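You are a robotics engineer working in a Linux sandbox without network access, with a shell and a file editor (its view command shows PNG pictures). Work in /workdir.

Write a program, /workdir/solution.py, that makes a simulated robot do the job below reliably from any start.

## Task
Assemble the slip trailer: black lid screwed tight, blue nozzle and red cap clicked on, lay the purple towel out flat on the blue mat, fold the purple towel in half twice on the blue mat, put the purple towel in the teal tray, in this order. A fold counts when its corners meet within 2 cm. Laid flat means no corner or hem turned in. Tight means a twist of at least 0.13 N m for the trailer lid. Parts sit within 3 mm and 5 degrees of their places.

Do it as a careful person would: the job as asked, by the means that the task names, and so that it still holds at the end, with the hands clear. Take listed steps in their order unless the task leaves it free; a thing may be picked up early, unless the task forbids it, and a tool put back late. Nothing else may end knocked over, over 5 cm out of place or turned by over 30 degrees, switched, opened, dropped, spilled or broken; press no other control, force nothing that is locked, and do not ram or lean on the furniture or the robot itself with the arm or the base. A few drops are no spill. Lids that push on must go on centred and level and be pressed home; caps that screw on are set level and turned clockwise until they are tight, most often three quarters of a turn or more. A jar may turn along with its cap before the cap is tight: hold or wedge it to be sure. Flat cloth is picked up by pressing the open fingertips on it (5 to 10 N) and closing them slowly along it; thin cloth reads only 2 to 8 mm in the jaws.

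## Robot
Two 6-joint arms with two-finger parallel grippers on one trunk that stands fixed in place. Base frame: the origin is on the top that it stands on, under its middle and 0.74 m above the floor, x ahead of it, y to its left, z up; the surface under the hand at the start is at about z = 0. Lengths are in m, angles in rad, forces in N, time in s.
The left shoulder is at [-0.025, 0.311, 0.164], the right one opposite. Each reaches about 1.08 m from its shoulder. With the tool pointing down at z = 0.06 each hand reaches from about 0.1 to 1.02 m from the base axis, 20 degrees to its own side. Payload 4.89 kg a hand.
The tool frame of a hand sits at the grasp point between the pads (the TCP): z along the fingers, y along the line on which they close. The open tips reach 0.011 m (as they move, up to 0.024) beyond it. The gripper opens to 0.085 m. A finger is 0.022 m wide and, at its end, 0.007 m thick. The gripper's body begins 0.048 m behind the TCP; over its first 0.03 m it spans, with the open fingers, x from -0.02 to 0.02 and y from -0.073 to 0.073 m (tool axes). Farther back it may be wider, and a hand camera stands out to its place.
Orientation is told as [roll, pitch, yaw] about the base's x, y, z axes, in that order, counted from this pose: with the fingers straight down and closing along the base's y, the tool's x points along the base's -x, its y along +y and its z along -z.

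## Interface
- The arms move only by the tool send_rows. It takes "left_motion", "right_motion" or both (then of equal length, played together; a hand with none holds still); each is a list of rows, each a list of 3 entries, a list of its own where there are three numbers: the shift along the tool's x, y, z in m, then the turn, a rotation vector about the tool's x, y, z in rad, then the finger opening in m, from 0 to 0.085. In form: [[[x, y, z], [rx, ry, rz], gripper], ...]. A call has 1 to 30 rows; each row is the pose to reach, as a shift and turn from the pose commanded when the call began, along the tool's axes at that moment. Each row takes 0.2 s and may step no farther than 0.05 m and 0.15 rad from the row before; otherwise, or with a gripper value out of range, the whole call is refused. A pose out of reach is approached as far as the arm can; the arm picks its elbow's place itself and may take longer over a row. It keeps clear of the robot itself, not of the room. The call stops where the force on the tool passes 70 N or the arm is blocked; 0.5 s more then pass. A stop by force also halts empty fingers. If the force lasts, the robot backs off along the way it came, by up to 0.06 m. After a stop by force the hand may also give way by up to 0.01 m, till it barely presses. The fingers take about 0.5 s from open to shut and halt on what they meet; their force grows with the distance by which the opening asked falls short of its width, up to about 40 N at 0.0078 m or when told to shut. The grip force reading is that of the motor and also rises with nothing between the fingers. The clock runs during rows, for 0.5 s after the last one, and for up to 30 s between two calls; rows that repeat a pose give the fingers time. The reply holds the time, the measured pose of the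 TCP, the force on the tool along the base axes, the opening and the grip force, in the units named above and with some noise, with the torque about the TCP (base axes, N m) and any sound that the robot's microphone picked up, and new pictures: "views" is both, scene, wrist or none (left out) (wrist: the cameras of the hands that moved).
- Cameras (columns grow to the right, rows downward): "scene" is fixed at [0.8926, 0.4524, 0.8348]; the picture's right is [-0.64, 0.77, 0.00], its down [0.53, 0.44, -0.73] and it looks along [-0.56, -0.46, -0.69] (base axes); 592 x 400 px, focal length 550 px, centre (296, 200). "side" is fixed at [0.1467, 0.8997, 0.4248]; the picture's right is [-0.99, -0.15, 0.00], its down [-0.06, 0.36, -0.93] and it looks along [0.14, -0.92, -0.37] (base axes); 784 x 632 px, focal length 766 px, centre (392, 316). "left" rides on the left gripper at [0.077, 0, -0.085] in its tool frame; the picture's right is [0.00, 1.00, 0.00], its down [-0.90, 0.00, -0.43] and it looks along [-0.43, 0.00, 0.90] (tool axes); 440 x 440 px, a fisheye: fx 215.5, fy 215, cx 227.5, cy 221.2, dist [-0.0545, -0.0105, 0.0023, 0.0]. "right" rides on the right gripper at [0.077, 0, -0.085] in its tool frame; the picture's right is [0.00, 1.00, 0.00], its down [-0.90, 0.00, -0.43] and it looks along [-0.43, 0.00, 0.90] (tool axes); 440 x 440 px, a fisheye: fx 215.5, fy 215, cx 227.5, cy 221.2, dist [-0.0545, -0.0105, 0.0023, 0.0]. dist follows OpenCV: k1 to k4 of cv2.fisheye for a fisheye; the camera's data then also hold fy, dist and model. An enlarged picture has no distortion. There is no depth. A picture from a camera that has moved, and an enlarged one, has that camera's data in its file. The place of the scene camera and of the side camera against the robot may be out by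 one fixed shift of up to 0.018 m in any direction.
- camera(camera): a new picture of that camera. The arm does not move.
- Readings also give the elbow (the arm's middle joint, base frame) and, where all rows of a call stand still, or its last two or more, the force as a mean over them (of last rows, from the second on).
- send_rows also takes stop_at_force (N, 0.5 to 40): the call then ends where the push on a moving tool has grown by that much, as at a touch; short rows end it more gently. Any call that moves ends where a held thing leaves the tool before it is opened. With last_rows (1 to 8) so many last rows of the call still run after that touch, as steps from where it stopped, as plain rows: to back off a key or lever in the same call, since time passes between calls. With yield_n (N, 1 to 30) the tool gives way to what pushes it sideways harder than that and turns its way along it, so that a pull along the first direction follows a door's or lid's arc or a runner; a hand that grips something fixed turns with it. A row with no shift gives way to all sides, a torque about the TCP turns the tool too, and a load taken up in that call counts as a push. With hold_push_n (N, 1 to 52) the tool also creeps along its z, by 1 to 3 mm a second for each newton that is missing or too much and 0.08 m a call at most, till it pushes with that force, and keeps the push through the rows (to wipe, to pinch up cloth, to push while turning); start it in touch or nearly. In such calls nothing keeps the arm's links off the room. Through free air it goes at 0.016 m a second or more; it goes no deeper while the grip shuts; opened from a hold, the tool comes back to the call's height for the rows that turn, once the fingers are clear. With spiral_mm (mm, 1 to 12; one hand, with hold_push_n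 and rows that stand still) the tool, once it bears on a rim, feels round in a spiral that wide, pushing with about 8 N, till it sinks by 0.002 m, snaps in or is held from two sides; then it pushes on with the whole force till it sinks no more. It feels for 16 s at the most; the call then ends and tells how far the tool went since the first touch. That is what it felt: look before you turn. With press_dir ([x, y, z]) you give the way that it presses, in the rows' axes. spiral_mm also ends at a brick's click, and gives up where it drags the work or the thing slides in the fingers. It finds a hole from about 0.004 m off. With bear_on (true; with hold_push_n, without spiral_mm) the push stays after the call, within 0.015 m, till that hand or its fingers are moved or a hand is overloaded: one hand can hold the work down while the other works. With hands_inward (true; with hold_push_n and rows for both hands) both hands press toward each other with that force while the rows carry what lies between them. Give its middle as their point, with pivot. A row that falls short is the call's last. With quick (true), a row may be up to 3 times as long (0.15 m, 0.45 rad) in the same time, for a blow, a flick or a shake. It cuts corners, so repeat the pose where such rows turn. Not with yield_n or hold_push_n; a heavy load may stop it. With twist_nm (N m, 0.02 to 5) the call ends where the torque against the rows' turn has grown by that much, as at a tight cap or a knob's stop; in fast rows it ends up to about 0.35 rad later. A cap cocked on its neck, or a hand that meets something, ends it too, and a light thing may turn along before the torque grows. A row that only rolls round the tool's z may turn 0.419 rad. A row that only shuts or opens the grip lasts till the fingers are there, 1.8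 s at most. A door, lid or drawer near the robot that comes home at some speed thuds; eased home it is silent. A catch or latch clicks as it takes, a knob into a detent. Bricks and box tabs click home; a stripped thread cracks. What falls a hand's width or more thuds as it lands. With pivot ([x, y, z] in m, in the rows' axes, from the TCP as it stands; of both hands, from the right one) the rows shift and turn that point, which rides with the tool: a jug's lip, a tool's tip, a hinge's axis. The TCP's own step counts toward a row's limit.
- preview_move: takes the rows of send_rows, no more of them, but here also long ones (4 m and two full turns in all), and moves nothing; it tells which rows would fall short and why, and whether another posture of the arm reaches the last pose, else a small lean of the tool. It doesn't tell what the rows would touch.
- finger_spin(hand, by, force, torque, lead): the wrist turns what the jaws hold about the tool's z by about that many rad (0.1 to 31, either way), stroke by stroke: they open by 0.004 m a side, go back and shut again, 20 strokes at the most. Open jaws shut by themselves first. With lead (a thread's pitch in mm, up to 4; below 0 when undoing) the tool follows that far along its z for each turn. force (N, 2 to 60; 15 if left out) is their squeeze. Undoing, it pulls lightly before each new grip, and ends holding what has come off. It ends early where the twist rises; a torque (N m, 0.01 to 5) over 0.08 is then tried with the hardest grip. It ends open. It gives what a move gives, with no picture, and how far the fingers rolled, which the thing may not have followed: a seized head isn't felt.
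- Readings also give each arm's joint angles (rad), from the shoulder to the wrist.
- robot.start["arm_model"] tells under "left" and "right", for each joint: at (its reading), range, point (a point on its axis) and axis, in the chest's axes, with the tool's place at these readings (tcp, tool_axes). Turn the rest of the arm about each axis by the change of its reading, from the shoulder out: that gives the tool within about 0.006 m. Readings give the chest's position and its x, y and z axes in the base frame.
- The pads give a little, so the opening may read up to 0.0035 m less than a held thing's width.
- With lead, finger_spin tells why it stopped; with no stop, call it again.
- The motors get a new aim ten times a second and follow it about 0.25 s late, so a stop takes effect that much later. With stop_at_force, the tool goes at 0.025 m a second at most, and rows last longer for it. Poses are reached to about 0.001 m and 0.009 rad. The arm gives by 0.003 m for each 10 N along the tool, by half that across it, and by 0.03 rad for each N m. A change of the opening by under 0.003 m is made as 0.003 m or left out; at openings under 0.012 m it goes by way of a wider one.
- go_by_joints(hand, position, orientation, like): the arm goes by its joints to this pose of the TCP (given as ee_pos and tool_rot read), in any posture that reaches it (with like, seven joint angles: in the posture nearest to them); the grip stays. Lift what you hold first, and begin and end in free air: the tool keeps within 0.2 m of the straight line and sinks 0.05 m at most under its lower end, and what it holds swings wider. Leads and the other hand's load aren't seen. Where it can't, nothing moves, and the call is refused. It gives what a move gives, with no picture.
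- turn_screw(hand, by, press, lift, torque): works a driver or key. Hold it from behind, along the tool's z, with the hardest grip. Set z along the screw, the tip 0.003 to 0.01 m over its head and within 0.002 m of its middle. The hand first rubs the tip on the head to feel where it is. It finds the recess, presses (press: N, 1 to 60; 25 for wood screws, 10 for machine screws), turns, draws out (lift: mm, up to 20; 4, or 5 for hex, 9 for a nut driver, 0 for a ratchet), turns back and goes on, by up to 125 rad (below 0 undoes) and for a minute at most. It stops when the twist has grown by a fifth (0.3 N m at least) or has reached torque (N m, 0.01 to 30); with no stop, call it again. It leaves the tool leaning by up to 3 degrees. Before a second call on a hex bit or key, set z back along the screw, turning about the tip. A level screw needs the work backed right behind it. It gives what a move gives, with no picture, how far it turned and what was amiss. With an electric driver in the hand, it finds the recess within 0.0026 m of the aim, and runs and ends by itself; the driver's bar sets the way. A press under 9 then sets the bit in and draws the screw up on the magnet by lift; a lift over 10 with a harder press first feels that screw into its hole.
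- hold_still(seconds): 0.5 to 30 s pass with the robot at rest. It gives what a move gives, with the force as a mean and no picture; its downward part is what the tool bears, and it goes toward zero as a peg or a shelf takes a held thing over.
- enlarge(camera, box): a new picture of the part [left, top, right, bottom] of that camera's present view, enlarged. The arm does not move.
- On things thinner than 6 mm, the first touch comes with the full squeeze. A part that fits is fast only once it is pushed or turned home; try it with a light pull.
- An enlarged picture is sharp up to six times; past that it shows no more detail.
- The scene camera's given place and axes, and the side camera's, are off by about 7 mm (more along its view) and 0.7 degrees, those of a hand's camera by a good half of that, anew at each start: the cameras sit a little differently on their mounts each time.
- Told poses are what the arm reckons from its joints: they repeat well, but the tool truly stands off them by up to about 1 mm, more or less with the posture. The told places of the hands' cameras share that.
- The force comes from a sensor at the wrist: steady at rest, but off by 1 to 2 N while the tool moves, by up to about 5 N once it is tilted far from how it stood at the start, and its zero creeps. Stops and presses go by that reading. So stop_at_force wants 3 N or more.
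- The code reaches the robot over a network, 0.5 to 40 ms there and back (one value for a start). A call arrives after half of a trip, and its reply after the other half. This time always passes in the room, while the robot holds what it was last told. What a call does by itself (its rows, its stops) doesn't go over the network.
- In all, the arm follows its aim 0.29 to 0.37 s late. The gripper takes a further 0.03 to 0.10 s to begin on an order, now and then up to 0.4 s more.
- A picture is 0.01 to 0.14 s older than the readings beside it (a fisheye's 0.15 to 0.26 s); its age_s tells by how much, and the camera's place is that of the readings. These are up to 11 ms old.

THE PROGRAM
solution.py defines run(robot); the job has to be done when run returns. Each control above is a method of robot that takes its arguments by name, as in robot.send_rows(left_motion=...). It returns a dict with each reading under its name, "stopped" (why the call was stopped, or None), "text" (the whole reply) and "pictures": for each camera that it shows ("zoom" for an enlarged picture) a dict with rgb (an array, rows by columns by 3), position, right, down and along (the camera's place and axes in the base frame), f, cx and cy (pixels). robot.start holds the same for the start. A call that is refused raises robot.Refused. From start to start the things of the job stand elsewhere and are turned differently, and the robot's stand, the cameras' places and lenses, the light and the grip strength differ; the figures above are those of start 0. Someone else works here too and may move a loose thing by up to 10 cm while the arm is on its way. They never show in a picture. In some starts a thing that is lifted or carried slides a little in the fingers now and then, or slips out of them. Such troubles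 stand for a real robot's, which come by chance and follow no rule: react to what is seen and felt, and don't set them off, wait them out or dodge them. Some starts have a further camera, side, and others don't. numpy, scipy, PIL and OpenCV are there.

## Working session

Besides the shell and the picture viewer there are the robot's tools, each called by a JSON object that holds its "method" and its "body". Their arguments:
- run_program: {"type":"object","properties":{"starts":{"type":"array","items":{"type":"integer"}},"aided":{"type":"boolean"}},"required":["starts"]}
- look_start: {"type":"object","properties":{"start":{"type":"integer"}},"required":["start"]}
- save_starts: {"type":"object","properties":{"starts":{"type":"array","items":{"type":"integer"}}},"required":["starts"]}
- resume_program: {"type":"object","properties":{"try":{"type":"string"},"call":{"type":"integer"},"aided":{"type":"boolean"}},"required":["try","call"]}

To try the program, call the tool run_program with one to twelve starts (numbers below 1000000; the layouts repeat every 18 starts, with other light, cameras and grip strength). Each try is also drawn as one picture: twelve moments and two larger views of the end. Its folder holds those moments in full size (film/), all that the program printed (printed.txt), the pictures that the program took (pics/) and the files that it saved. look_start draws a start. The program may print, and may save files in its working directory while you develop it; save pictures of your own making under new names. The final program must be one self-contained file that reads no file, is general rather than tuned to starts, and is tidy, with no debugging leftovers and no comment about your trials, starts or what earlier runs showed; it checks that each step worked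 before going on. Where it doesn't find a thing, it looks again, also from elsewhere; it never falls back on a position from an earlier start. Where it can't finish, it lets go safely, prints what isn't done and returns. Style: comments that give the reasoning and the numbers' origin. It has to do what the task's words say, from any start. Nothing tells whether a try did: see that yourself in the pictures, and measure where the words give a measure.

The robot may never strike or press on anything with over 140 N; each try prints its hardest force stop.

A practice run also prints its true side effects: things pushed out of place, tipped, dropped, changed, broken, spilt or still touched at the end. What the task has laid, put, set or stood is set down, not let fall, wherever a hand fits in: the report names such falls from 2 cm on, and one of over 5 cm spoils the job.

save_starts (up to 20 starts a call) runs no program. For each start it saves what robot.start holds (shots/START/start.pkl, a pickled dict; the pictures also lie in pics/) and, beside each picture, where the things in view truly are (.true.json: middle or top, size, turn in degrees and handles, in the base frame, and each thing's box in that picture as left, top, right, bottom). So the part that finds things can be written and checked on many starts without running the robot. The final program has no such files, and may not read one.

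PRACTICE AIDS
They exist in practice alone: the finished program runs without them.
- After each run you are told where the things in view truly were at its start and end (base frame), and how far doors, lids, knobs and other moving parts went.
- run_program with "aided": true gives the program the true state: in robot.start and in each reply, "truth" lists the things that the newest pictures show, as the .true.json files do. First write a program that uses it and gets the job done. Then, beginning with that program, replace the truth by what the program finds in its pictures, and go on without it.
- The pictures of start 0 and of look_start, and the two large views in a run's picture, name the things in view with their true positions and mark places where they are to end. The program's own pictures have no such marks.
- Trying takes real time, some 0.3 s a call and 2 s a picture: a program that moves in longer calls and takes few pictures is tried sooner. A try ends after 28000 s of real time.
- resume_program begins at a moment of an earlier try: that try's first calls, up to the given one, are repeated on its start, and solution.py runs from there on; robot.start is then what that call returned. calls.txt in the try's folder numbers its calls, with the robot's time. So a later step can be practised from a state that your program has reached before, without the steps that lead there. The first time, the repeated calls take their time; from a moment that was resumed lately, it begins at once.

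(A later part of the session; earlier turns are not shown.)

{"method": "run_program", "body": {"starts": [2,0,14], "aided": true}}

```text
start 2: the program ran to its end; ended at 338 s after 369 calls; force stops 0; side effects: trailer nozzle is still touched; picture: runs/041_start2/film.png
truly, at the start (base frame, m): slip trailer bottle middle [0.579, -0.176, 0.042], turned -90.0 degrees; trailer lid middle [0.358, -0.207, 0.013], turned -66.0 degrees; trailer nozzle middle [0.222, -0.265, 0.007], turned 170.0 degrees; nozzle cap middle [0.487, -0.168, 0.008], turned 136.0 degrees; purple towel middle [0.3, 0.172, 0.021], its own corners [[0.219, 0.154, 0.003], [0.323, 0.248, 0.004], [0.432, 0.155, 0.003], [0.239, 0.074, 0.003]], 29% lying open; blue mat top [0.42, 0.125, 0.0], turned -90.0 degrees; teal tray top [0.451, -0.405, 0.004], turned -76.0 degrees; teal tray middle [0.451, -0.405, 0.02], turned 14.0 degrees
truly, at the end (base frame, m): slip trailer bottle middle [0.499, -0.195, 0.042], turned -78.0 degrees; trailer lid middle [0.657, -0.118, 0.013], turned 176.0 degrees; trailer nozzle middle [0.536, -0.13, 0.138], turned 127.0 degrees; nozzle cap middle [0.474, -0.164, 0.007], turned -113.0 degrees; purple towel middle [0.3, 0.172, 0.021], its own corners [[0.219, 0.154, 0.003], [0.323, 0.248, 0.004], [0.432, 0.155, 0.003], [0.239, 0.074, 0.003]], 29% lying open; blue mat top [0.42, 0.125, 0.0], turned -90.0 degrees; teal tray top [0.451, -0.405, 0.004], turned -76.0 degrees; folded orange t-shirt middle [0.351, 0.55, 0.031], turned -89.0 degrees; teal tray middle [0.451, -0.405, 0.02], turned 14.0 degrees; clay pat middle [0.86, -0.2, 0.134], turned -79.0 degrees; folded orange t-shirt middle [0.35, 0.542, 0.01], turned -91.0 degrees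; clay pat middle [0.86, -0.275, 0.134], turned -79.0 degrees; clay pat middle [0.86, -0.35, 0.134], turned -81.0 degrees; shirt basket middle [0.65, 0.57, 0.03], turned -90.0 degrees
truly, parts that move: clay scale tare button slides from 0 (shut) to 2 (open) mm: -0 at the start, -0 to -0 on the way, -0 at the end
lid t 120.5 touch 84.4 q 0.9->2.7 z 84.1 T 0.05 False q -2.7->2.6 z 3.8 T 0.01 False q -2.7->-2.0 z -3.0 T -0.01 True T 0.21 [('er lid', [0.657, -0.118, 0.013], 176.0, 0), ('bottle', [0.499, -0.195, 0.042], -78.0, 0)]
Traceback (most recent call last):
  File "solution.py", line 1148, in run
    B=A.find_bottle(shape is not LID); R=a.pose(h).R; say('BOTTLE',B,tr(r,NAME[BOTTLE]))
  File "solution.py", line 932, in find_bottle
    raise Trouble("the bottle is nowhere to be seen")
<run_path>.Trouble: the bottle is nowhere to be seen

start 0: the program ran to its end; ended at 338 s after 290 calls; force stops 0; side effects: none; picture: runs/041_start0/film.png
truly, at the start (base frame, m): slip trailer bottle middle [0.543, -0.162, 0.042], turned 14.0 degrees; trailer lid middle [0.409, -0.198, 0.013], turned -108.0 degrees; trailer nozzle middle [0.233, -0.135, 0.007], turned -75.0 degrees; nozzle cap middle [0.278, -0.233, 0.008], turned 59.0 degrees; purple towel middle [0.3, 0.172, 0.021], its own corners [[0.219, 0.154, 0.003], [0.323, 0.248, 0.004], [0.432, 0.155, 0.003], [0.239, 0.075, 0.003]], 29% lying open; blue mat top [0.42, 0.125, 0.0], turned -90.0 degrees; teal tray top [0.489, -0.382, 0.004], turned -85.0 degrees; teal tray middle [0.489, -0.382, 0.02], turned 5.0 degrees
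truly, at the end (base frame, m): slip trailer bottle middle [0.545, -0.158, 0.042], turned -7.0 degrees; trailer lid middle [0.545, -0.158, 0.083], turned 29.0 degrees; trailer nozzle middle [0.545, -0.158, 0.103], turned -15.0 degrees; nozzle cap middle [0.545, -0.158, 0.115], turned -18.0 degrees; purple towel middle [0.3, 0.172, 0.021], its own corners [[0.219, 0.154, 0.003], [0.323, 0.248, 0.004], [0.432, 0.155, 0.003], [0.239, 0.075, 0.003]], 29% lying open; blue mat top [0.42, 0.125, 0.0], turned -90.0 degrees; teal tray top [0.489, -0.382, 0.004], turned -85.0 degrees; teal tray middle [0.489, -0.382, 0.02], turned 5.0 degrees; clay pat middle [0.86, -0.2, 0.134], turned -79.0 degrees; folded orange t-shirt middle [0.351, 0.55, 0.031], turned -89.0 degrees; clay pat middle [0.86, -0.275, 0.134], turned -79.0 degrees; folded orange t-shirt middle [0.35, 0.542, 0.01], turned -91.0 degrees; clay pat middle [0.86, -0.35, 0.134], turned -81.0 degrees; shirt basket middle [0.65, 0.57, 0.03], turned -90.0 degrees; round sponge middle [0.87, -0.46, 0.134]
truly, parts that move: clay scale tare button slides from 0 (shut) to 2 (open) mm: -0 at the start, -0 to -0 on the way, -0 at the end
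lid t 132.4 touch 71.9 q 1.6->2.6 z 71.0 T 0.03 False q -2.7->2.6 z 68.1 T 0.04 False q -2.7->0.6 z 66.9 T 0.01 True T 0.20 [('er lid', [0.545, -0.16, 0.083], 28.0, 0), ('bottle', [0.545, -0.16, 0.042], -8.0, 0)]
nozzle t 234.4 touch 93.3 92.8:4 92.5:5 91.9:9 90.7:9 90.3:11 86.8:7 86.3:9 86.1:12 86.1:15 86.0:20 85.8:21 85.7:24 85.6:28 85.3:30 84.4:32 82.9:32 81.5:33 81.4:36 81.4:37 [('nozzle', [0.544, -0.159, 0.103], -17.0, 0), ('bottle', [0.544, -0.159, 0.042], -8.0, 0)]
cap t 337.9 touch 105.9 105.7:5 105.6:8 105.2:10 104.4:12 104.4:15 104.2:18 104.2:20 104.1:23 103.9:27 103.6:30 103.2:31 101.9:32 100.9:33 99.4:33 99.1:35 97.0:36 96.9:38 [('le cap', [0.545, -0.158, 0.115], -18.0, 0), ('bottle', [0.545, -0.158, 0.042], -7.0, 0)]

start 14: the program ran to its end; ended at 336 s after 281 calls; force stops 0; side effects: none; picture: runs/041_start14/film.png
truly, at the start (base frame, m): slip trailer bottle middle [0.384, -0.231, 0.042], turned -91.0 degrees; trailer lid middle [0.245, -0.283, 0.013], turned -71.0 degrees; trailer nozzle middle [0.182, -0.213, 0.007], turned -64.0 degrees; nozzle cap middle [0.114, -0.266, 0.008], turned 71.0 degrees; purple towel middle [0.25, 0.122, 0.021], its own corners [[0.169, 0.104, 0.003], [0.273, 0.198, 0.004], [0.382, 0.105, 0.003], [0.189, 0.025, 0.003]], 29% lying open; blue mat top [0.37, 0.075, 0.0], turned -90.0 degrees; teal tray top [0.409, -0.452, 0.004], turned -94.0 degrees; teal tray middle [0.409, -0.452, 0.02], turned -4.0 degrees; clay pat middle [0.81, -0.25, 0.134], turned -79.0 degrees; clay pat middle [0.81, -0.325, 0.134], turned -79.0 degrees; round sponge middle [0.82, -0.51, 0.134]
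truly, at the end (base frame, m): slip trailer bottle middle [0.383, -0.231, 0.042], turned -111.0 degrees; trailer lid middle [0.383, -0.231, 0.083], turned 80.0 degrees; trailer nozzle middle [0.383, -0.231, 0.103], turned 23.0 degrees; nozzle cap middle [0.114, -0.266, 0.008], turned 71.0 degrees; purple towel middle [0.25, 0.122, 0.021], its own corners [[0.169, 0.104, 0.003], [0.273, 0.198, 0.004], [0.382, 0.105, 0.003], [0.189, 0.025, 0.003]], 29% lying open; blue mat top [0.37, 0.075, 0.0], turned -90.0 degrees; teal tray top [0.409, -0.452, 0.004], turned -94.0 degrees; folded orange t-shirt middle [0.301, 0.5, 0.031], turned -89.0 degrees; folded orange t-shirt middle [0.3, 0.492, 0.01], turned -91.0 degrees; orange t-shirt middle [0.605, 0.525, 0.036], its own corners (two of the hem, then the upper outer ends) [[0.535, 0.523, 0.006], [0.596, 0.524, 0.006], [0.635, 0.429, 0.005], [0.548, 0.606, 0.009]], the middle of its top edge [0.69, 0.527, 0.007], 19% lying open; shirt basket middle [0.6, 0.52, 0.03], turned -90.0 degrees
truly, parts that move: clay scale tare button slides from 0 (shut) to 2 (open) mm: -0 at the start, -0 to -0 on the way, -0 at the end
lid t 163.2 touch 75.0 q 0.9->2.6 z 74.1 T 0.04 False q -2.7->2.6 z 70.7 T 0.06 False q -2.7->-0.2 z 72.8 T 0.01 True T 0.25 [('er lid', [0.384, -0.231, 0.083], 80.0, 0), ('bottle', [0.384, -0.231, 0.042], -110.0, 0)]
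nozzle t 287.1 touch 93.4 92.9:3 92.2:6 92.0:7 90.6:10 90.0:11 86.4:5 86.1:10 86.0:13 86.0:16 86.0:21 85.8:23 84.7:25 82.9:24 81.5:24 81.1:28 81.0:31 81.0:33 80.9:38 [('nozzle', [0.383, -0.231, 0.103], 23.0, 0), ('bottle', [0.383, -0.231, 0.042], -111.0, 0)]
Traceback (most recent call last):
  File "solution.py", line 1147, in run
    drop=A.take_upright(shape); e.close(h,a.pose(h).p+0.015*a.pose(h).R[:,2],0.035); say('HELD',a.pose(h).p,tr(r,NAME[shape]))
  File "solution.py", line 1056, in take_upright
    part = self.find(shape)
  File "solution.py", line 899, in find
    raise Trouble(f"the {shape.name} is nowhere to be seen")
<run_path>.Trouble: the cap is nowhere to be seen
```

```bash
cd /workdir && ls && wc -l fin/*.py exp/f2.py && cat b.sh && cat fin/a_geometry.py fin/b_arms.py
```

```text
__pycache__
b.sh
exp
fin
last.sh
layouts.py
lib.py
mont.py
off.py
pics
q.sh
runs
shots
solution.py
src
start0
topmap.py
v
  102 fin/a_geometry.py
  190 fin/b_arms.py
  187 fin/c_views.py
  129 fin/d_shapes.py
   35 fin/dev.py
  179 fin/e_table.py
  286 fin/f_trailer.py
   29 fin/y_survey.py
   34 exp/f2.py
 1171 total
#!/bin/bash
# b.sh EXPFILE ['JSON variants']: library + dev harness + experiment -> solution.py
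cd /workdir; cat fin/[a-y]_*.py fin/dev.py $1 > solution.py; cat fin/[a-y]_*.py fin/dev.py > lib.py; rm -rf exp/claimed; mkdir exp/claimed; echo "${2:-[0]}" > exp/queue.json; python3 -m py_compile solution.py; date
import functools
import itertools
import math
from collections import namedtuple

import cv2
import numpy as np
from scipy.optimize import least_squares
from scipy.spatial.transform import Rotation


class Trouble(Exception):
    """A step cannot be finished; the text says why."""


# ---------------------------------------------------------------------------------------------
# Geometry
# ---------------------------------------------------------------------------------------------

X, Y, UP = np.eye(3)
FINGERS_DOWN = np.diag([-1.0, 1.0, -1.0])  # the tool's axes at roll = pitch = yaw = 0
Pose = namedtuple("Pose", "p R")  # place of the TCP; the tool's axes as columns


def vec(*numbers):
    return np.array(numbers, float)


def norm(v):
    return np.linalg.norm(v, axis=-1)


def unit(v):
    return v / norm(v)[..., None]


def flat(v):
    return v * vec(1, 1, 0)


def left_of(v):
    return np.cross(UP, v)


def heading(v):
    return math.atan2(v[1], v[0])


def toward(angle):
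    return vec(math.cos(angle), math.sin(angle), 0)


def turn(rotation_vector):
    return Rotation.from_rotvec(rotation_vector).as_matrix()


def turn_between(first, second):
    """The rotation vector, in the first frame's axes, that leads to the second frame."""
    return Rotation.from_matrix(first.T @ second).as_rotvec()


def down(yaw=0.0):
    """Fingers straight down. The hand's camera then stands on the side opposite to `yaw`."""
    return turn(yaw * UP) @ FINGERS_DOWN


def leaning(direction, angle):
    """The rotation that leans the wrist toward `direction`, about the fingertips."""
    return turn(left_of(direction) * angle)


def smooth(s):
    s = min(1.0, max(0.0, s))
    return s * s * (3 - 2 * s)


class Rectangle(namedtuple("Rectangle", "x y yaw length width")):
    """A level rectangle whose length runs along `yaw`."""

    @property
    def centre(self):
        return vec(self.x, self.y, 0)

    def corner(self, along, across):
        axis = toward(self.yaw)
        return self.centre + (along * self.length * axis + across * self.width * left_of(axis)) / 2

    def outside(self, points):
        """Distance of the points from the outline, below zero inside."""
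        axis = toward(self.yaw)
        offset = points - self.centre
        over = np.stack([abs(offset @ axis) - self.length / 2,
                         abs(offset @ left_of(axis)) - self.width / 2], -1)
        return norm(np.maximum(over, 0)) + np.minimum(over.max(-1), 0)

    @classmethod
    def around(cls, points):
        (x, y), (a, b), degrees = cv2.minAreaRect(points[:, :2].astype(np.float32))
        yaw = math.radians(degrees) + (0 if a >= b else math.pi / 2)
        return cls(x, y, (yaw + math.pi / 2) % math.pi - math.pi / 2, max(a, b), min(a, b))


# ---------------------------------------------------------------------------------------------
# The arms
# ---------------------------------------------------------------------------------------------

LEFT, RIGHT = HANDS = ("left", "right")
OPEN = 0.085
ROW_TIME, ROW_SHIFT, ROW_TURN, CALL_ROWS = 0.2, 0.049, 0.148, 30  # just inside send_rows' limits
TRAVEL_HEIGHT = 0.2  # of the TCP: the fingertips clear the assembled trailer by 0.04 m

# Link lengths, read off robot.start["arm_model"]. The left arm is the right one's mirror image.
SHOULDER = vec(0.06, -0.42, 0.164)
UPPER_ARM, FOREARM, WRIST_SIDE, WRIST_LINK, HAND_LENGTH = 0.425, 0.392, 0.134, 0.1, 0.2423
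MIRROR = {RIGHT: vec(1, 1, 1), LEFT: vec(1, -1, 1)}
ROLL_RANGE = 3.0  # the last joint ends at 3.05 rad either way


def fingertip(gap):
    """How far the tips reach beyond the TCP: the fingers swing on links 0.0575 m long."""
    return math.sqrt(0.0575**2 - (gap / 2 - 0.0055) ** 2) - 0.033


def arm_joints(hand, pose):
    """The six joint angles for a pose, elbow up, or None if it is out of reach."""
    x, z = pose.R[:, 0] * MIRROR[hand], pose.R[:, 2] * MIRROR[hand]
    wrist = pose.p * MIRROR[hand] - HAND_LENGTH * z - SHOULDER
    radius = norm(flat(wrist))
    if radius <= WRIST_SIDE:
        return None
    base = heading(wrist) - math.asin(WRIST_SIDE / radius)
    ahead, side = toward(base), left_of(toward(base))
    link = unit(np.cross(z, side))
    end = wrist - WRIST_LINK * link
    out, up = end @ ahead, end[2]
    bend = (out**2 + up**2 - UPPER_ARM**2 - FOREARM**2) / (2 * UPPER_ARM * FOREARM)
    if abs(bend) > 1:
        return None
    elbow = math.acos(bend)
    lift = math.atan2(out, up) - math.atan2(FOREARM * math.sin(elbow), UPPER_ARM + FOREARM * bend)
    return vec(base, lift, elbow, math.atan2(link[2], link @ ahead), math.acos(z @ side),
               math.atan2(-x @ np.cross(z, link), -x @ link))


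def arm_shape(hand, joints):
    """The tool's pose for these joint angles, and the middles of the three wrist joints."""
    base, lift, elbow, pitch, swing, roll = joints
    ahead, side = toward(base), left_of(toward(base))
    end = SHOULDER + sum(length * (math.sin(angle) * ahead + math.cos(angle) * UP)
                         for length, angle in ((UPPER_ARM, lift), (FOREARM, lift + elbow)))
    link = math.cos(pitch) * ahead + math.sin(pitch) * UP
    z = math.sin(swing) * np.cross(side, link) + math.cos(swing) * side
    x = -math.cos(roll) * link - math.sin(roll) * np.cross(z, link)
    wrists = end + np.cumsum([0 * side, WRIST_SIDE * side, WRIST_LINK * link], axis=0)
    x, z, wrists = x * MIRROR[hand], z * MIRROR[hand], wrists * MIRROR[hand]
    return Pose(wrists[2] + HAND_LENGTH * z, np.column_stack([x, np.cross(z, x), z])), wrists


def between(first, second):
    """The straight way from one pose to another, as a function of s from 0 to 1."""
    spin = turn_between(first.R, second.R)
    return lambda s: Pose(first.p + s * (second.p - first.p), first.R @ turn(s * spin))


def round_the_base(hand, first, second):
    """A way that keeps its distance from the arm's base and the wrist joints within range."""
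    joints = [arm_joints(hand, pose) for pose in (first, second)]
    if joints[0] is None or joints[1] is None:
        return between(first, second)
    base = flat(SHOULDER * MIRROR[hand])
    polar = [vec(heading(p - base), norm(flat(p - base)), p[2]) for p in (first.p, second.p)]

    def way(s):
        angle, radius, height = polar[0] + s * (polar[1] - polar[0])
        pose, _ = arm_shape(hand, joints[0] + s * (joints[1] - joints[0]))
        return Pose(base + radius * toward(angle) + height * UP, pose.R)

    return way


def raised(pose, by):
    return Pose(pose.p + by * UP, pose.R)


def at_least(pose, height):
    return raised(pose, max(0.0, height - pose.p[2]))


class Arms:
    """Moves in the base frame, turned into rows; holds the newest readings."""

    def __init__(self, robot):
        self.robot = robot
        self.reply = robot.start
        self.opening = {hand: 0.0 if self.reply[hand + "_finger_force"] > 10
                        else min(OPEN, self.gap(hand)) for hand in HANDS}

    def pose(self, hand):
        axes = Rotation.from_euler("xyz", self.reply[hand + "_tool_rot"]).as_matrix()
        return Pose(vec(*self.reply[hand + "_ee_pos"]), axes @ FINGERS_DOWN)

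    def gap(self, hand):
        return self.reply[hand + "_finger_gap"]

    def load(self, hand):
        """The force with which the hand presses down."""
        return self.reply[hand + "_contact_force"][2]

    def wait(self, seconds=0.5):
        self.reply = self.robot.hold_still(seconds=seconds)

    def rows(self, hand, track):
        now = self.pose(hand)
        return [[(now.R.T @ (pose.p - now.p)).tolist(), turn_between(now.R, pose.R).tolist(),
                 float(gap)] for pose, gap in track]

    def send(self, tracks, **options):
        """One call. `tracks` holds a (pose, opening) for each row of each hand."""
        motions = {hand + "_motion": self.rows(hand, track) for hand, track in tracks.items()}
        self.reply = self.robot.send_rows(**motions, **options)
        self.opening.update({hand: track[-1][1] for hand, track in tracks.items()})
        return self.reply["stopped"]

    def follow(self, ways, gap=None, seconds=0.0, eased=True):
        """Play the hands' ways together through free air, in as few rows as the limits allow."""
        count = max(1, round(seconds / ROW_TIME))
        while True:
            times = np.linspace(0, 1, count + 1)
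            times = (1 - np.cos(math.pi * times)) / 2 if eased else times
            poses = {hand: [way(s) for s in times] for hand, way in ways.items()}
            worst = max(max(norm(b.p - a.p) / ROW_SHIFT, norm(turn_between(a.R, b.R)) / ROW_TURN)
                        for track in poses.values() for a, b in zip(track, track[1:]))
            if worst <= 0.97:
                break
            count = max(count + 1, math.ceil(count * worst))
        for rows in np.array_split(np.arange(1, count + 1), math.ceil(count / CALL_ROWS)):
            tracks = {hand: [(poses[hand][k], self.opening[hand] if gap is None else gap)
                             for k in rows] for hand in ways}
            stopped = self.send(tracks)
            # A pose out of reach stops nothing, so the place reached is checked as well.
            short = max(norm(self.pose(hand).p - tracks[hand][-1][0].p) for hand in ways)
            if stopped or short > 0.02:
                raise Trouble(f"a move ended early ({stopped or 'out of reach'})")

    def move(self, goals, gap=None, seconds=0.0):
        self.follow({hand: between(self.pose(hand), goal) for hand, goal in goals.items()},
                    gap, seconds)

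    def shift(self, hands, offset, gap=None, seconds=0.0):
        self.move({hand: Pose(self.pose(hand).p + offset, self.pose(hand).R) for hand in hands},
                  gap, seconds)

    def settle(self, hand, goal, tolerance=0.0003):
        """Long moves end a millimetre or two off; short ones take that out."""
        for _ in range(4):
            now = self.pose(hand)
            if norm(now.p - goal.p) < tolerance and norm(turn_between(now.R, goal.R)) < 0.006:
                return
            self.move({hand: goal}, seconds=0.4)

    def travel(self, hand, goal, gap=None, height=TRAVEL_HEIGHT):
        """Straight up to `height`, round to above the goal, and straight down to it."""
        start = self.pose(hand)
        if start.p[2] < height - 0.005:
            self.move({hand: at_least(start, height)})
        self.follow({hand: round_the_base(hand, self.pose(hand), at_least(goal, height))}, gap)
        if goal.p[2] < height:
            self.move({hand: goal})

    def grip(self, hands, *gaps):
        """Take the fingers through these openings, a row each, where the hands stand."""
        self.send({hand: [(self.pose(hand), gap) for gap in gaps] for hand in hands})

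    def touch(self, hand, depth, force=3.0, step=0.004):
        """Sink by `depth` at the most; tell whether the hand met something on the way."""
        start = self.pose(hand)
        count = min(CALL_ROWS, math.ceil(depth / step))
        track = [(raised(start, -depth * (k + 1) / count), self.opening[hand])
                 for k in range(count)]
        return bool(self.send({hand: track}, stop_at_force=force))

    def reaches(self, hand, goal, height=TRAVEL_HEIGHT):
        """Whether the robot finds the whole of travel()'s way clear of its own body."""
        way = round_the_base(hand, at_least(self.pose(hand), height), at_least(goal, height))
        track = [(pose, self.opening[hand]) for pose in [*map(way, np.linspace(0, 1, 9)), goal]]
        try:
            reply = self.robot.preview_move(**{hand + "_motion": self.rows(hand, track)})
        except self.robot.Refused:
            return False
        return "fall short" not in reply["text"]
```

```bash
cd /workdir && cat fin/c_views.py fin/d_shapes.py
```

```text
# ---------------------------------------------------------------------------------------------
# Pictures
# ---------------------------------------------------------------------------------------------

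CAMERA_PLACE = vec(0.077, 0, -0.085)  # in the tool frame, as told
CAMERA_AXES = np.array([[0, 1, 0], [-0.903, 0, -0.43], [-0.43, 0, 0.903]]).T


class View:
    """A picture and the camera that took it. `mount` is how far the camera truly sits off its
    told place: a shift and a rotation vector along its own axes."""

    def __init__(self, picture, mount=np.zeros(6)):
        self.picture = picture
        self.rgb = picture["rgb"]
        axes = np.array([picture["right"], picture["down"], picture["along"]], float).T
        self.position = picture["position"] + axes @ mount[:3]
        self.axes = axes @ turn(mount[3:])
        self.focal = vec(picture["f"], picture.get("fy", picture["f"]))
        self.middle = vec(picture["cx"], picture["cy"]) - 0.5  # told from the first pixel's edge
        self.bend = picture["dist"] if picture.get("model") == "fisheye" else None

    def colours(self):
        """Red over green and blue over green, as logarithms, and the brightness. The two ratios
        hardly change with light and shadow; the 10 keeps the grain of dark pixels out of them."""
        soft = cv2.GaussianBlur(self.rgb.astype(np.float32), (0, 0), 0.8)
        red, green, blue = np.moveaxis(np.log(soft + 10), 2, 0)
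        return red - green, blue - green, soft.max(axis=2)

    def ground(self):
        """For each pixel, the place on the table that lies behind it."""
        rows, columns = np.indices(self.rgb.shape[:2])
        return self.on_level(np.stack([columns, rows], -1))

    def project(self, points):
        local = (points - self.position) @ self.axes
        if self.bend is None:
            return self.middle + self.focal * local[..., :2] / np.maximum(local[..., 2:], 1e-6)
        radius = norm(local[..., :2]) + 1e-12
        angle = np.arctan2(radius, local[..., 2])
        bent = angle * (1 + sum(k * angle ** (2 * n + 2) for n, k in enumerate(self.bend)))
        return self.middle + self.focal * local[..., :2] * (bent / radius)[..., None]

    def on_level(self, pixels, height=0.0):
        """Where the rays through these pixels meet a level plane."""
        plane = (np.asarray(pixels, float) - self.middle) / self.focal
        if self.bend is not None:
            plane = cv2.fisheye.undistortPoints(
                plane.reshape(-1, 1, 2), np.eye(3), np.asarray(self.bend, float)).reshape(plane.shape)
        rays = np.concatenate([plane, np.ones_like(plane[..., :1])], -1) @ self.axes.T
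        reach = (height - self.position[2]) / np.minimum(rays[..., 2:], -1e-3)
        return self.position + reach * rays


def grown(mask, pixels):
    return cv2.dilate(mask.astype(np.uint8), np.ones((2 * pixels + 1,) * 2, np.uint8)) > 0


def cleaned(mask, pixels=1):
    """The mask without what is thinner than 2 * pixels + 1."""
    return grown(~grown(~mask, pixels), pixels)


def crossings(score, near):
    """The places within the mask `near` where `score` passes zero, to a fraction of a pixel."""
    found = []
    for image, mask, order in ((score, near, [1, 0]), (score.T, near.T, [0, 1])):
        rows, columns = np.nonzero((image[:-1] * image[1:] < 0) & mask[:-1] & mask[1:])
        before, after = image[rows, columns], image[rows + 1, columns]
        found.append(np.column_stack([rows + before / (before - after), columns])[:, order])
    return np.concatenate(found)


def sample(image, pixels):
    """The image's values at these places."""
    columns, rows = np.moveaxis(np.round(pixels).astype(int), -1, 0)
    return image[rows.clip(0, image.shape[0] - 1), columns.clip(0, image.shape[1] - 1)]


def thinned(points, count):
    return points[:: max(1, len(points) // count)]


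def patches(mask, smallest=12):
    """The outer contours of the mask's patches, the largest first."""
    contours, _ = cv2.findContours(mask.astype(np.uint8), cv2.RETR_EXTERNAL, cv2.CHAIN_APPROX_NONE)
    contours = [c[:, 0] for c in contours if cv2.contourArea(c) >= smallest]
    return sorted(contours, key=cv2.contourArea, reverse=True)


# The two colour ratios of the things, as the hand cameras show them (red, blue):
#   table (0.1, -0.35)   mat (-0.35, 0.27)   towel (0.35, 0.5)   tray (-1.2, 0)
#   nozzle (-0.9, 0.55)   cap (1.4, -0.35)   bottle (0, -0.12)
# The limits below lie about halfway between a thing and what may be next to it.

def is_table(view):
    red, blue, light = view.colours
    return (blue < -0.2) & (abs(red - 0.1) < 0.2) & (light > 50)


def is_mat(view):
    red, blue, light = view.colours
    return (red < -0.12) & (blue > 0.12) & (blue > -0.35 * red) & (light > 50)


def is_tray(view):
    red, blue, light = view.colours
    return (red < -0.35) & (abs(blue) < -0.25 * red) & (blue < 0.2) & (light > 30)


def is_towel(view):
    red, blue, light = view.colours
    return (red > 0.03) & (blue > 0.18) & (blue > 0.75 * red) & (light > 30)


def mat_rim(view):
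    """Pixels where the mat borders on the bare table."""
    red, blue, _ = view.colours
    mat, table = cleaned(is_mat(view), 2), cleaned(is_table(view), 2)
    if not mat.any() or not table.any():
        return np.zeros((0, 2))
    tint = blue - red
    halfway = (np.median(tint[mat]) + np.median(tint[table])) / 2
    return thinned(crossings(tint - halfway, grown(mat, 3) & grown(table, 3)), 300)


def forgiving(misses, scale):
    """Misses for a least-squares fit in which those far above `scale` count for little."""
    return np.sign(misses) * scale * np.sqrt(np.log1p((misses / scale) ** 2))


def calibrate(views, mat):
    """The mount of a hand camera, and the mat, that best explain the mat's edges in all views.

    The camera sits some 4 mm and 0.4 degrees off its told place, more than the lid's thread
    forgives. That error turns with the hand and the mat does not, which tells the two apart."""
    rims = [mat_rim(view) for view in views]
    start = np.concatenate([np.zeros(6), mat, [0]])
    # How far off each may be: the mount, the mat, and the pixels by which blur moves an edge.
    spread = vec(0.004, 0.004, 0.006, 0.007, 0.007, 0.007, 0.02, 0.02, 0.05, 0.02, 0.02, 0.5)

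    def misses(values):
        parts = []
        for view, rim in zip(views, rims):
            view = View(view.picture, values[:6])
            points = view.on_level(rim)
            pixel = norm(points - view.position) ** 2 / view.position[2] / view.focal[0]
            parts.append(Rectangle(*values[6:11]).outside(points) / pixel + values[11])
        return np.concatenate(parts)

    values = start
    for scale in (8.0, 2.0, 0.6):
        values = least_squares(lambda v: np.append(forgiving(misses(v), scale), (v - start) / spread),
                               values, x_scale=spread).x
    return values[:6], Rectangle(*values[6:11]), np.median(abs(misses(values)))


class Eyes:
    """The two hand cameras. The fixed ones are too far away, and the arms hide much from them."""

    def __init__(self, arms):
        self.arms = arms
        self.mount = {hand: np.zeros(6) for hand in HANDS}

    def wide(self, hand):
        self.arms.wait()  # a picture is up to 0.26 s older than the pose that comes with it
        return View(self.arms.robot.camera(camera=hand)["pictures"][hand], self.mount[hand])

    def close(self, hand, point, radius, wait=True):
        """An enlarged picture of what lies within `radius` of `point`."""
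        if wait:
            self.arms.wait()
        pose = self.arms.pose(hand)
        right, below, along = (pose.R @ CAMERA_AXES).T
        lens = dict(self.arms.robot.start["pictures"][hand]) if "pictures" in self.arms.robot.start and hand in self.arms.robot.start["pictures"] else dict(rgb=np.zeros((440,440,3)),f=215.5,fy=215,cx=227.5,cy=221.2,dist=[-0.0545,-0.0105,0.0023,0],model='fisheye')
        lens.update(position=pose.p + pose.R @ CAMERA_PLACE, right=right, down=below, along=along)
        view = View(lens, self.mount[hand])
        size = view.rgb.shape[0]
        half = np.clip(view.focal[0] * math.atan(radius / norm(point - view.position)), 25, 110)
        u, v = np.clip(view.project(point), half, size - half)
        box = [int(round(edge)) for edge in (u - half, v - half, u + half, v + half)]
        reply = self.arms.robot.enlarge(camera=hand, box=box)
        return View(reply["pictures"]["zoom"], self.mount[hand])


# ---------------------------------------------------------------------------------------------
# Seeing the parts of the trailer
# ---------------------------------------------------------------------------------------------

def is_nozzle(view, mat):
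    """On the table any blue will do; in front of the mat it has to be a deeper one."""
    red, blue, light = view.colours
    over_mat = mat.outside(view.ground) < 0.0015 + 2 * view.position[2] / view.focal[0]
    bare = over_mat & is_mat(view)
    mat_blue = np.median(blue[bare]) if bare.sum() > 5000 else 0.28
    mask = (blue > np.where(over_mat, mat_blue + 0.14, 0.12)) & (red < -0.4 * blue) & (light > 25)
    return ~cleaned(~(mask & ~is_tray(view)), 1)


def is_cap(view, mat):
    red, blue, _ = view.colours
    return (red > 0.65) & (blue < 0.15)


def is_black(view, mat):
    light = view.colours[2]
    return light < 0.4 * np.percentile(light, 70)


def is_white(view, mat):
    red, blue, light = view.colours
    table = is_table(view)
    table_blue = np.median(blue[table]) if table.any() else -0.35
    return cleaned((blue > 0.62 * table_blue) & (blue < 0.08) & (abs(red) < 0.12)
                   & (light > 0.6 * np.percentile(light, 70)), 2)


class Shape:
    """A round part. `profile` holds (height over its open end, radius) in mm, measured in
    enlarged pictures. `droop` is how far its axis points down when it lies on its side."""

    def __init__(self, name, colour, profile, droop=0.0):
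        self.name, self.colour, self.droop = name, colour, droop
        self.heights, self.radii = np.array(profile).T / 1000
        self.length, self.radius = self.heights.max(), self.radii.max()

    def standing(self, x, y, floor=0.0):
        return Part(self, vec(x, y, floor), UP)

    def resting(self, x, y, axis, floor=0.0):
        """With its middle over (x, y) and its lowest point on the floor."""
        lowest = (self.heights * axis[2] - self.radii * norm(flat(axis))).min()
        return Part(self, vec(x, y, floor - lowest) - flat(axis) * self.length / 2, axis)

    def lying(self, x, y, yaw, floor=0.0):
        axis = math.cos(self.droop) * toward(yaw) - math.sin(self.droop) * UP
        return self.resting(x, y, axis, floor)


BOTTLE = Shape("bottle", is_white, [(0, 25), (2, 26), (58, 26), (72, 14), (84, 14)])
MOUTH = Shape("bottle's mouth", is_black, [(77, 10.7), (78, 10.7)])
LID = Shape("lid", is_black, [(0, 17.3), (15, 17.3), (16, 16.5), (16, 5), (23.5, 5), (25, 4)])
NOZZLE = Shape("nozzle", is_nozzle, [(0, 8.3), (12, 8.2), (18, 3.3), (30, 3.3), (34, 1.3)], 0.275)
CAP = Shape("cap", is_cap, [(0, 6.85), (18.1, 6.85), (19.4, 6.3), (19.9, 5.1)])

RING = np.linspace(0, 2 * math.pi, 48, endpoint=False)
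COMPASS = np.array([toward(angle)[:2] for angle in np.radians(np.arange(0, 360, 1.5))]).T


class Part(namedtuple("Part", "shape base axis")):
    """A shape in a place: the middle of its open end, and its axis from there."""

    @property
    def centre(self):
        return self.base + self.axis * self.shape.length / 2

    @property
    def upright(self):
        return self.axis[2] > 0.95

    def rings(self):
        first = unit(np.cross(self.axis, X if abs(self.axis[0]) < 0.7 else Y))
        spokes = np.outer(np.cos(RING), first) + np.outer(np.sin(RING), np.cross(self.axis, first))
        return (self.base + self.shape.heights[:, None, None] * self.axis
                + self.shape.radii[:, None, None] * spokes)

    def outside(self, view, pixels):
        """How far the pixels lie outside the part's outline in this view, in metres at the part.

        The outline is the union of the convex hulls of neighbouring rings, and the distance from
        a convex hull is the largest lead over it in any direction."""
        extent = (view.project(self.rings()) @ COMPASS).max(axis=1)
        hulls = np.maximum(extent[:-1], extent[1:])
        lead = ((pixels @ COMPASS)[:, None, :] - hulls).max(axis=2).min(axis=1)
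        return lead * ((self.centre - view.position) @ view.axes[:, 2]) / view.focal[0]


def fit_outline(view, outline, make, guess, steps):
    """The part `make(*values)` whose outline fits these pixels best, and the mean miss."""
    outline = thinned(outline, 90).astype(float)

    def misses(values):
        # The last value widens the outline: a colour limit never falls just on the edge.
        return make(*values[:-1]).outside(view, outline) - values[-1]

    values, steps = vec(*guess, 0), vec(*steps, 0.001)
    for scale in (0.003, 0.0004):
        values = least_squares(lambda v: 1000 * np.append(forgiving(misses(v), scale), 3 * v[-1]),
                               values, x_scale=steps, max_nfev=25).x
    return make(*values[:-1]), np.minimum(abs(misses(values)), 0.003).mean() + abs(values[-1]) / 3


def outlines(view, shape, mat, height):
    """The patches of the shape's colour and about its size, as (pixels, box at `height`)."""
    found = []
    longest = 1.3 * math.hypot(shape.length - shape.heights[0], 2 * shape.radius)
    for pixels in patches(shape.colour(view, mat)):
        box = Rectangle.around(view.on_level(pixels, height))
        if 1.3 * shape.radius < box.width and box.length < longest:
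            found.append((pixels, box))
    return found


def fit_part(view, shape, pixels, box, floor=0.0):
    """How the part that shows in these pixels stands or lies, and the mean miss."""
    place = (box.x, box.y)
    fits = [fit_outline(view, pixels, lambda x, y: shape.standing(x, y, floor), place, (0.001,) * 2)]
    if shape in (NOZZLE, CAP):
        fits += [fit_outline(view, pixels, lambda x, y, yaw: shape.lying(x, y, yaw, floor),
                             (*place, box.yaw + k * math.pi / 2), (0.001, 0.001, 0.05))
                 for k in range(4)]
    return sorted(fits, key=lambda fit: fit[1])
```

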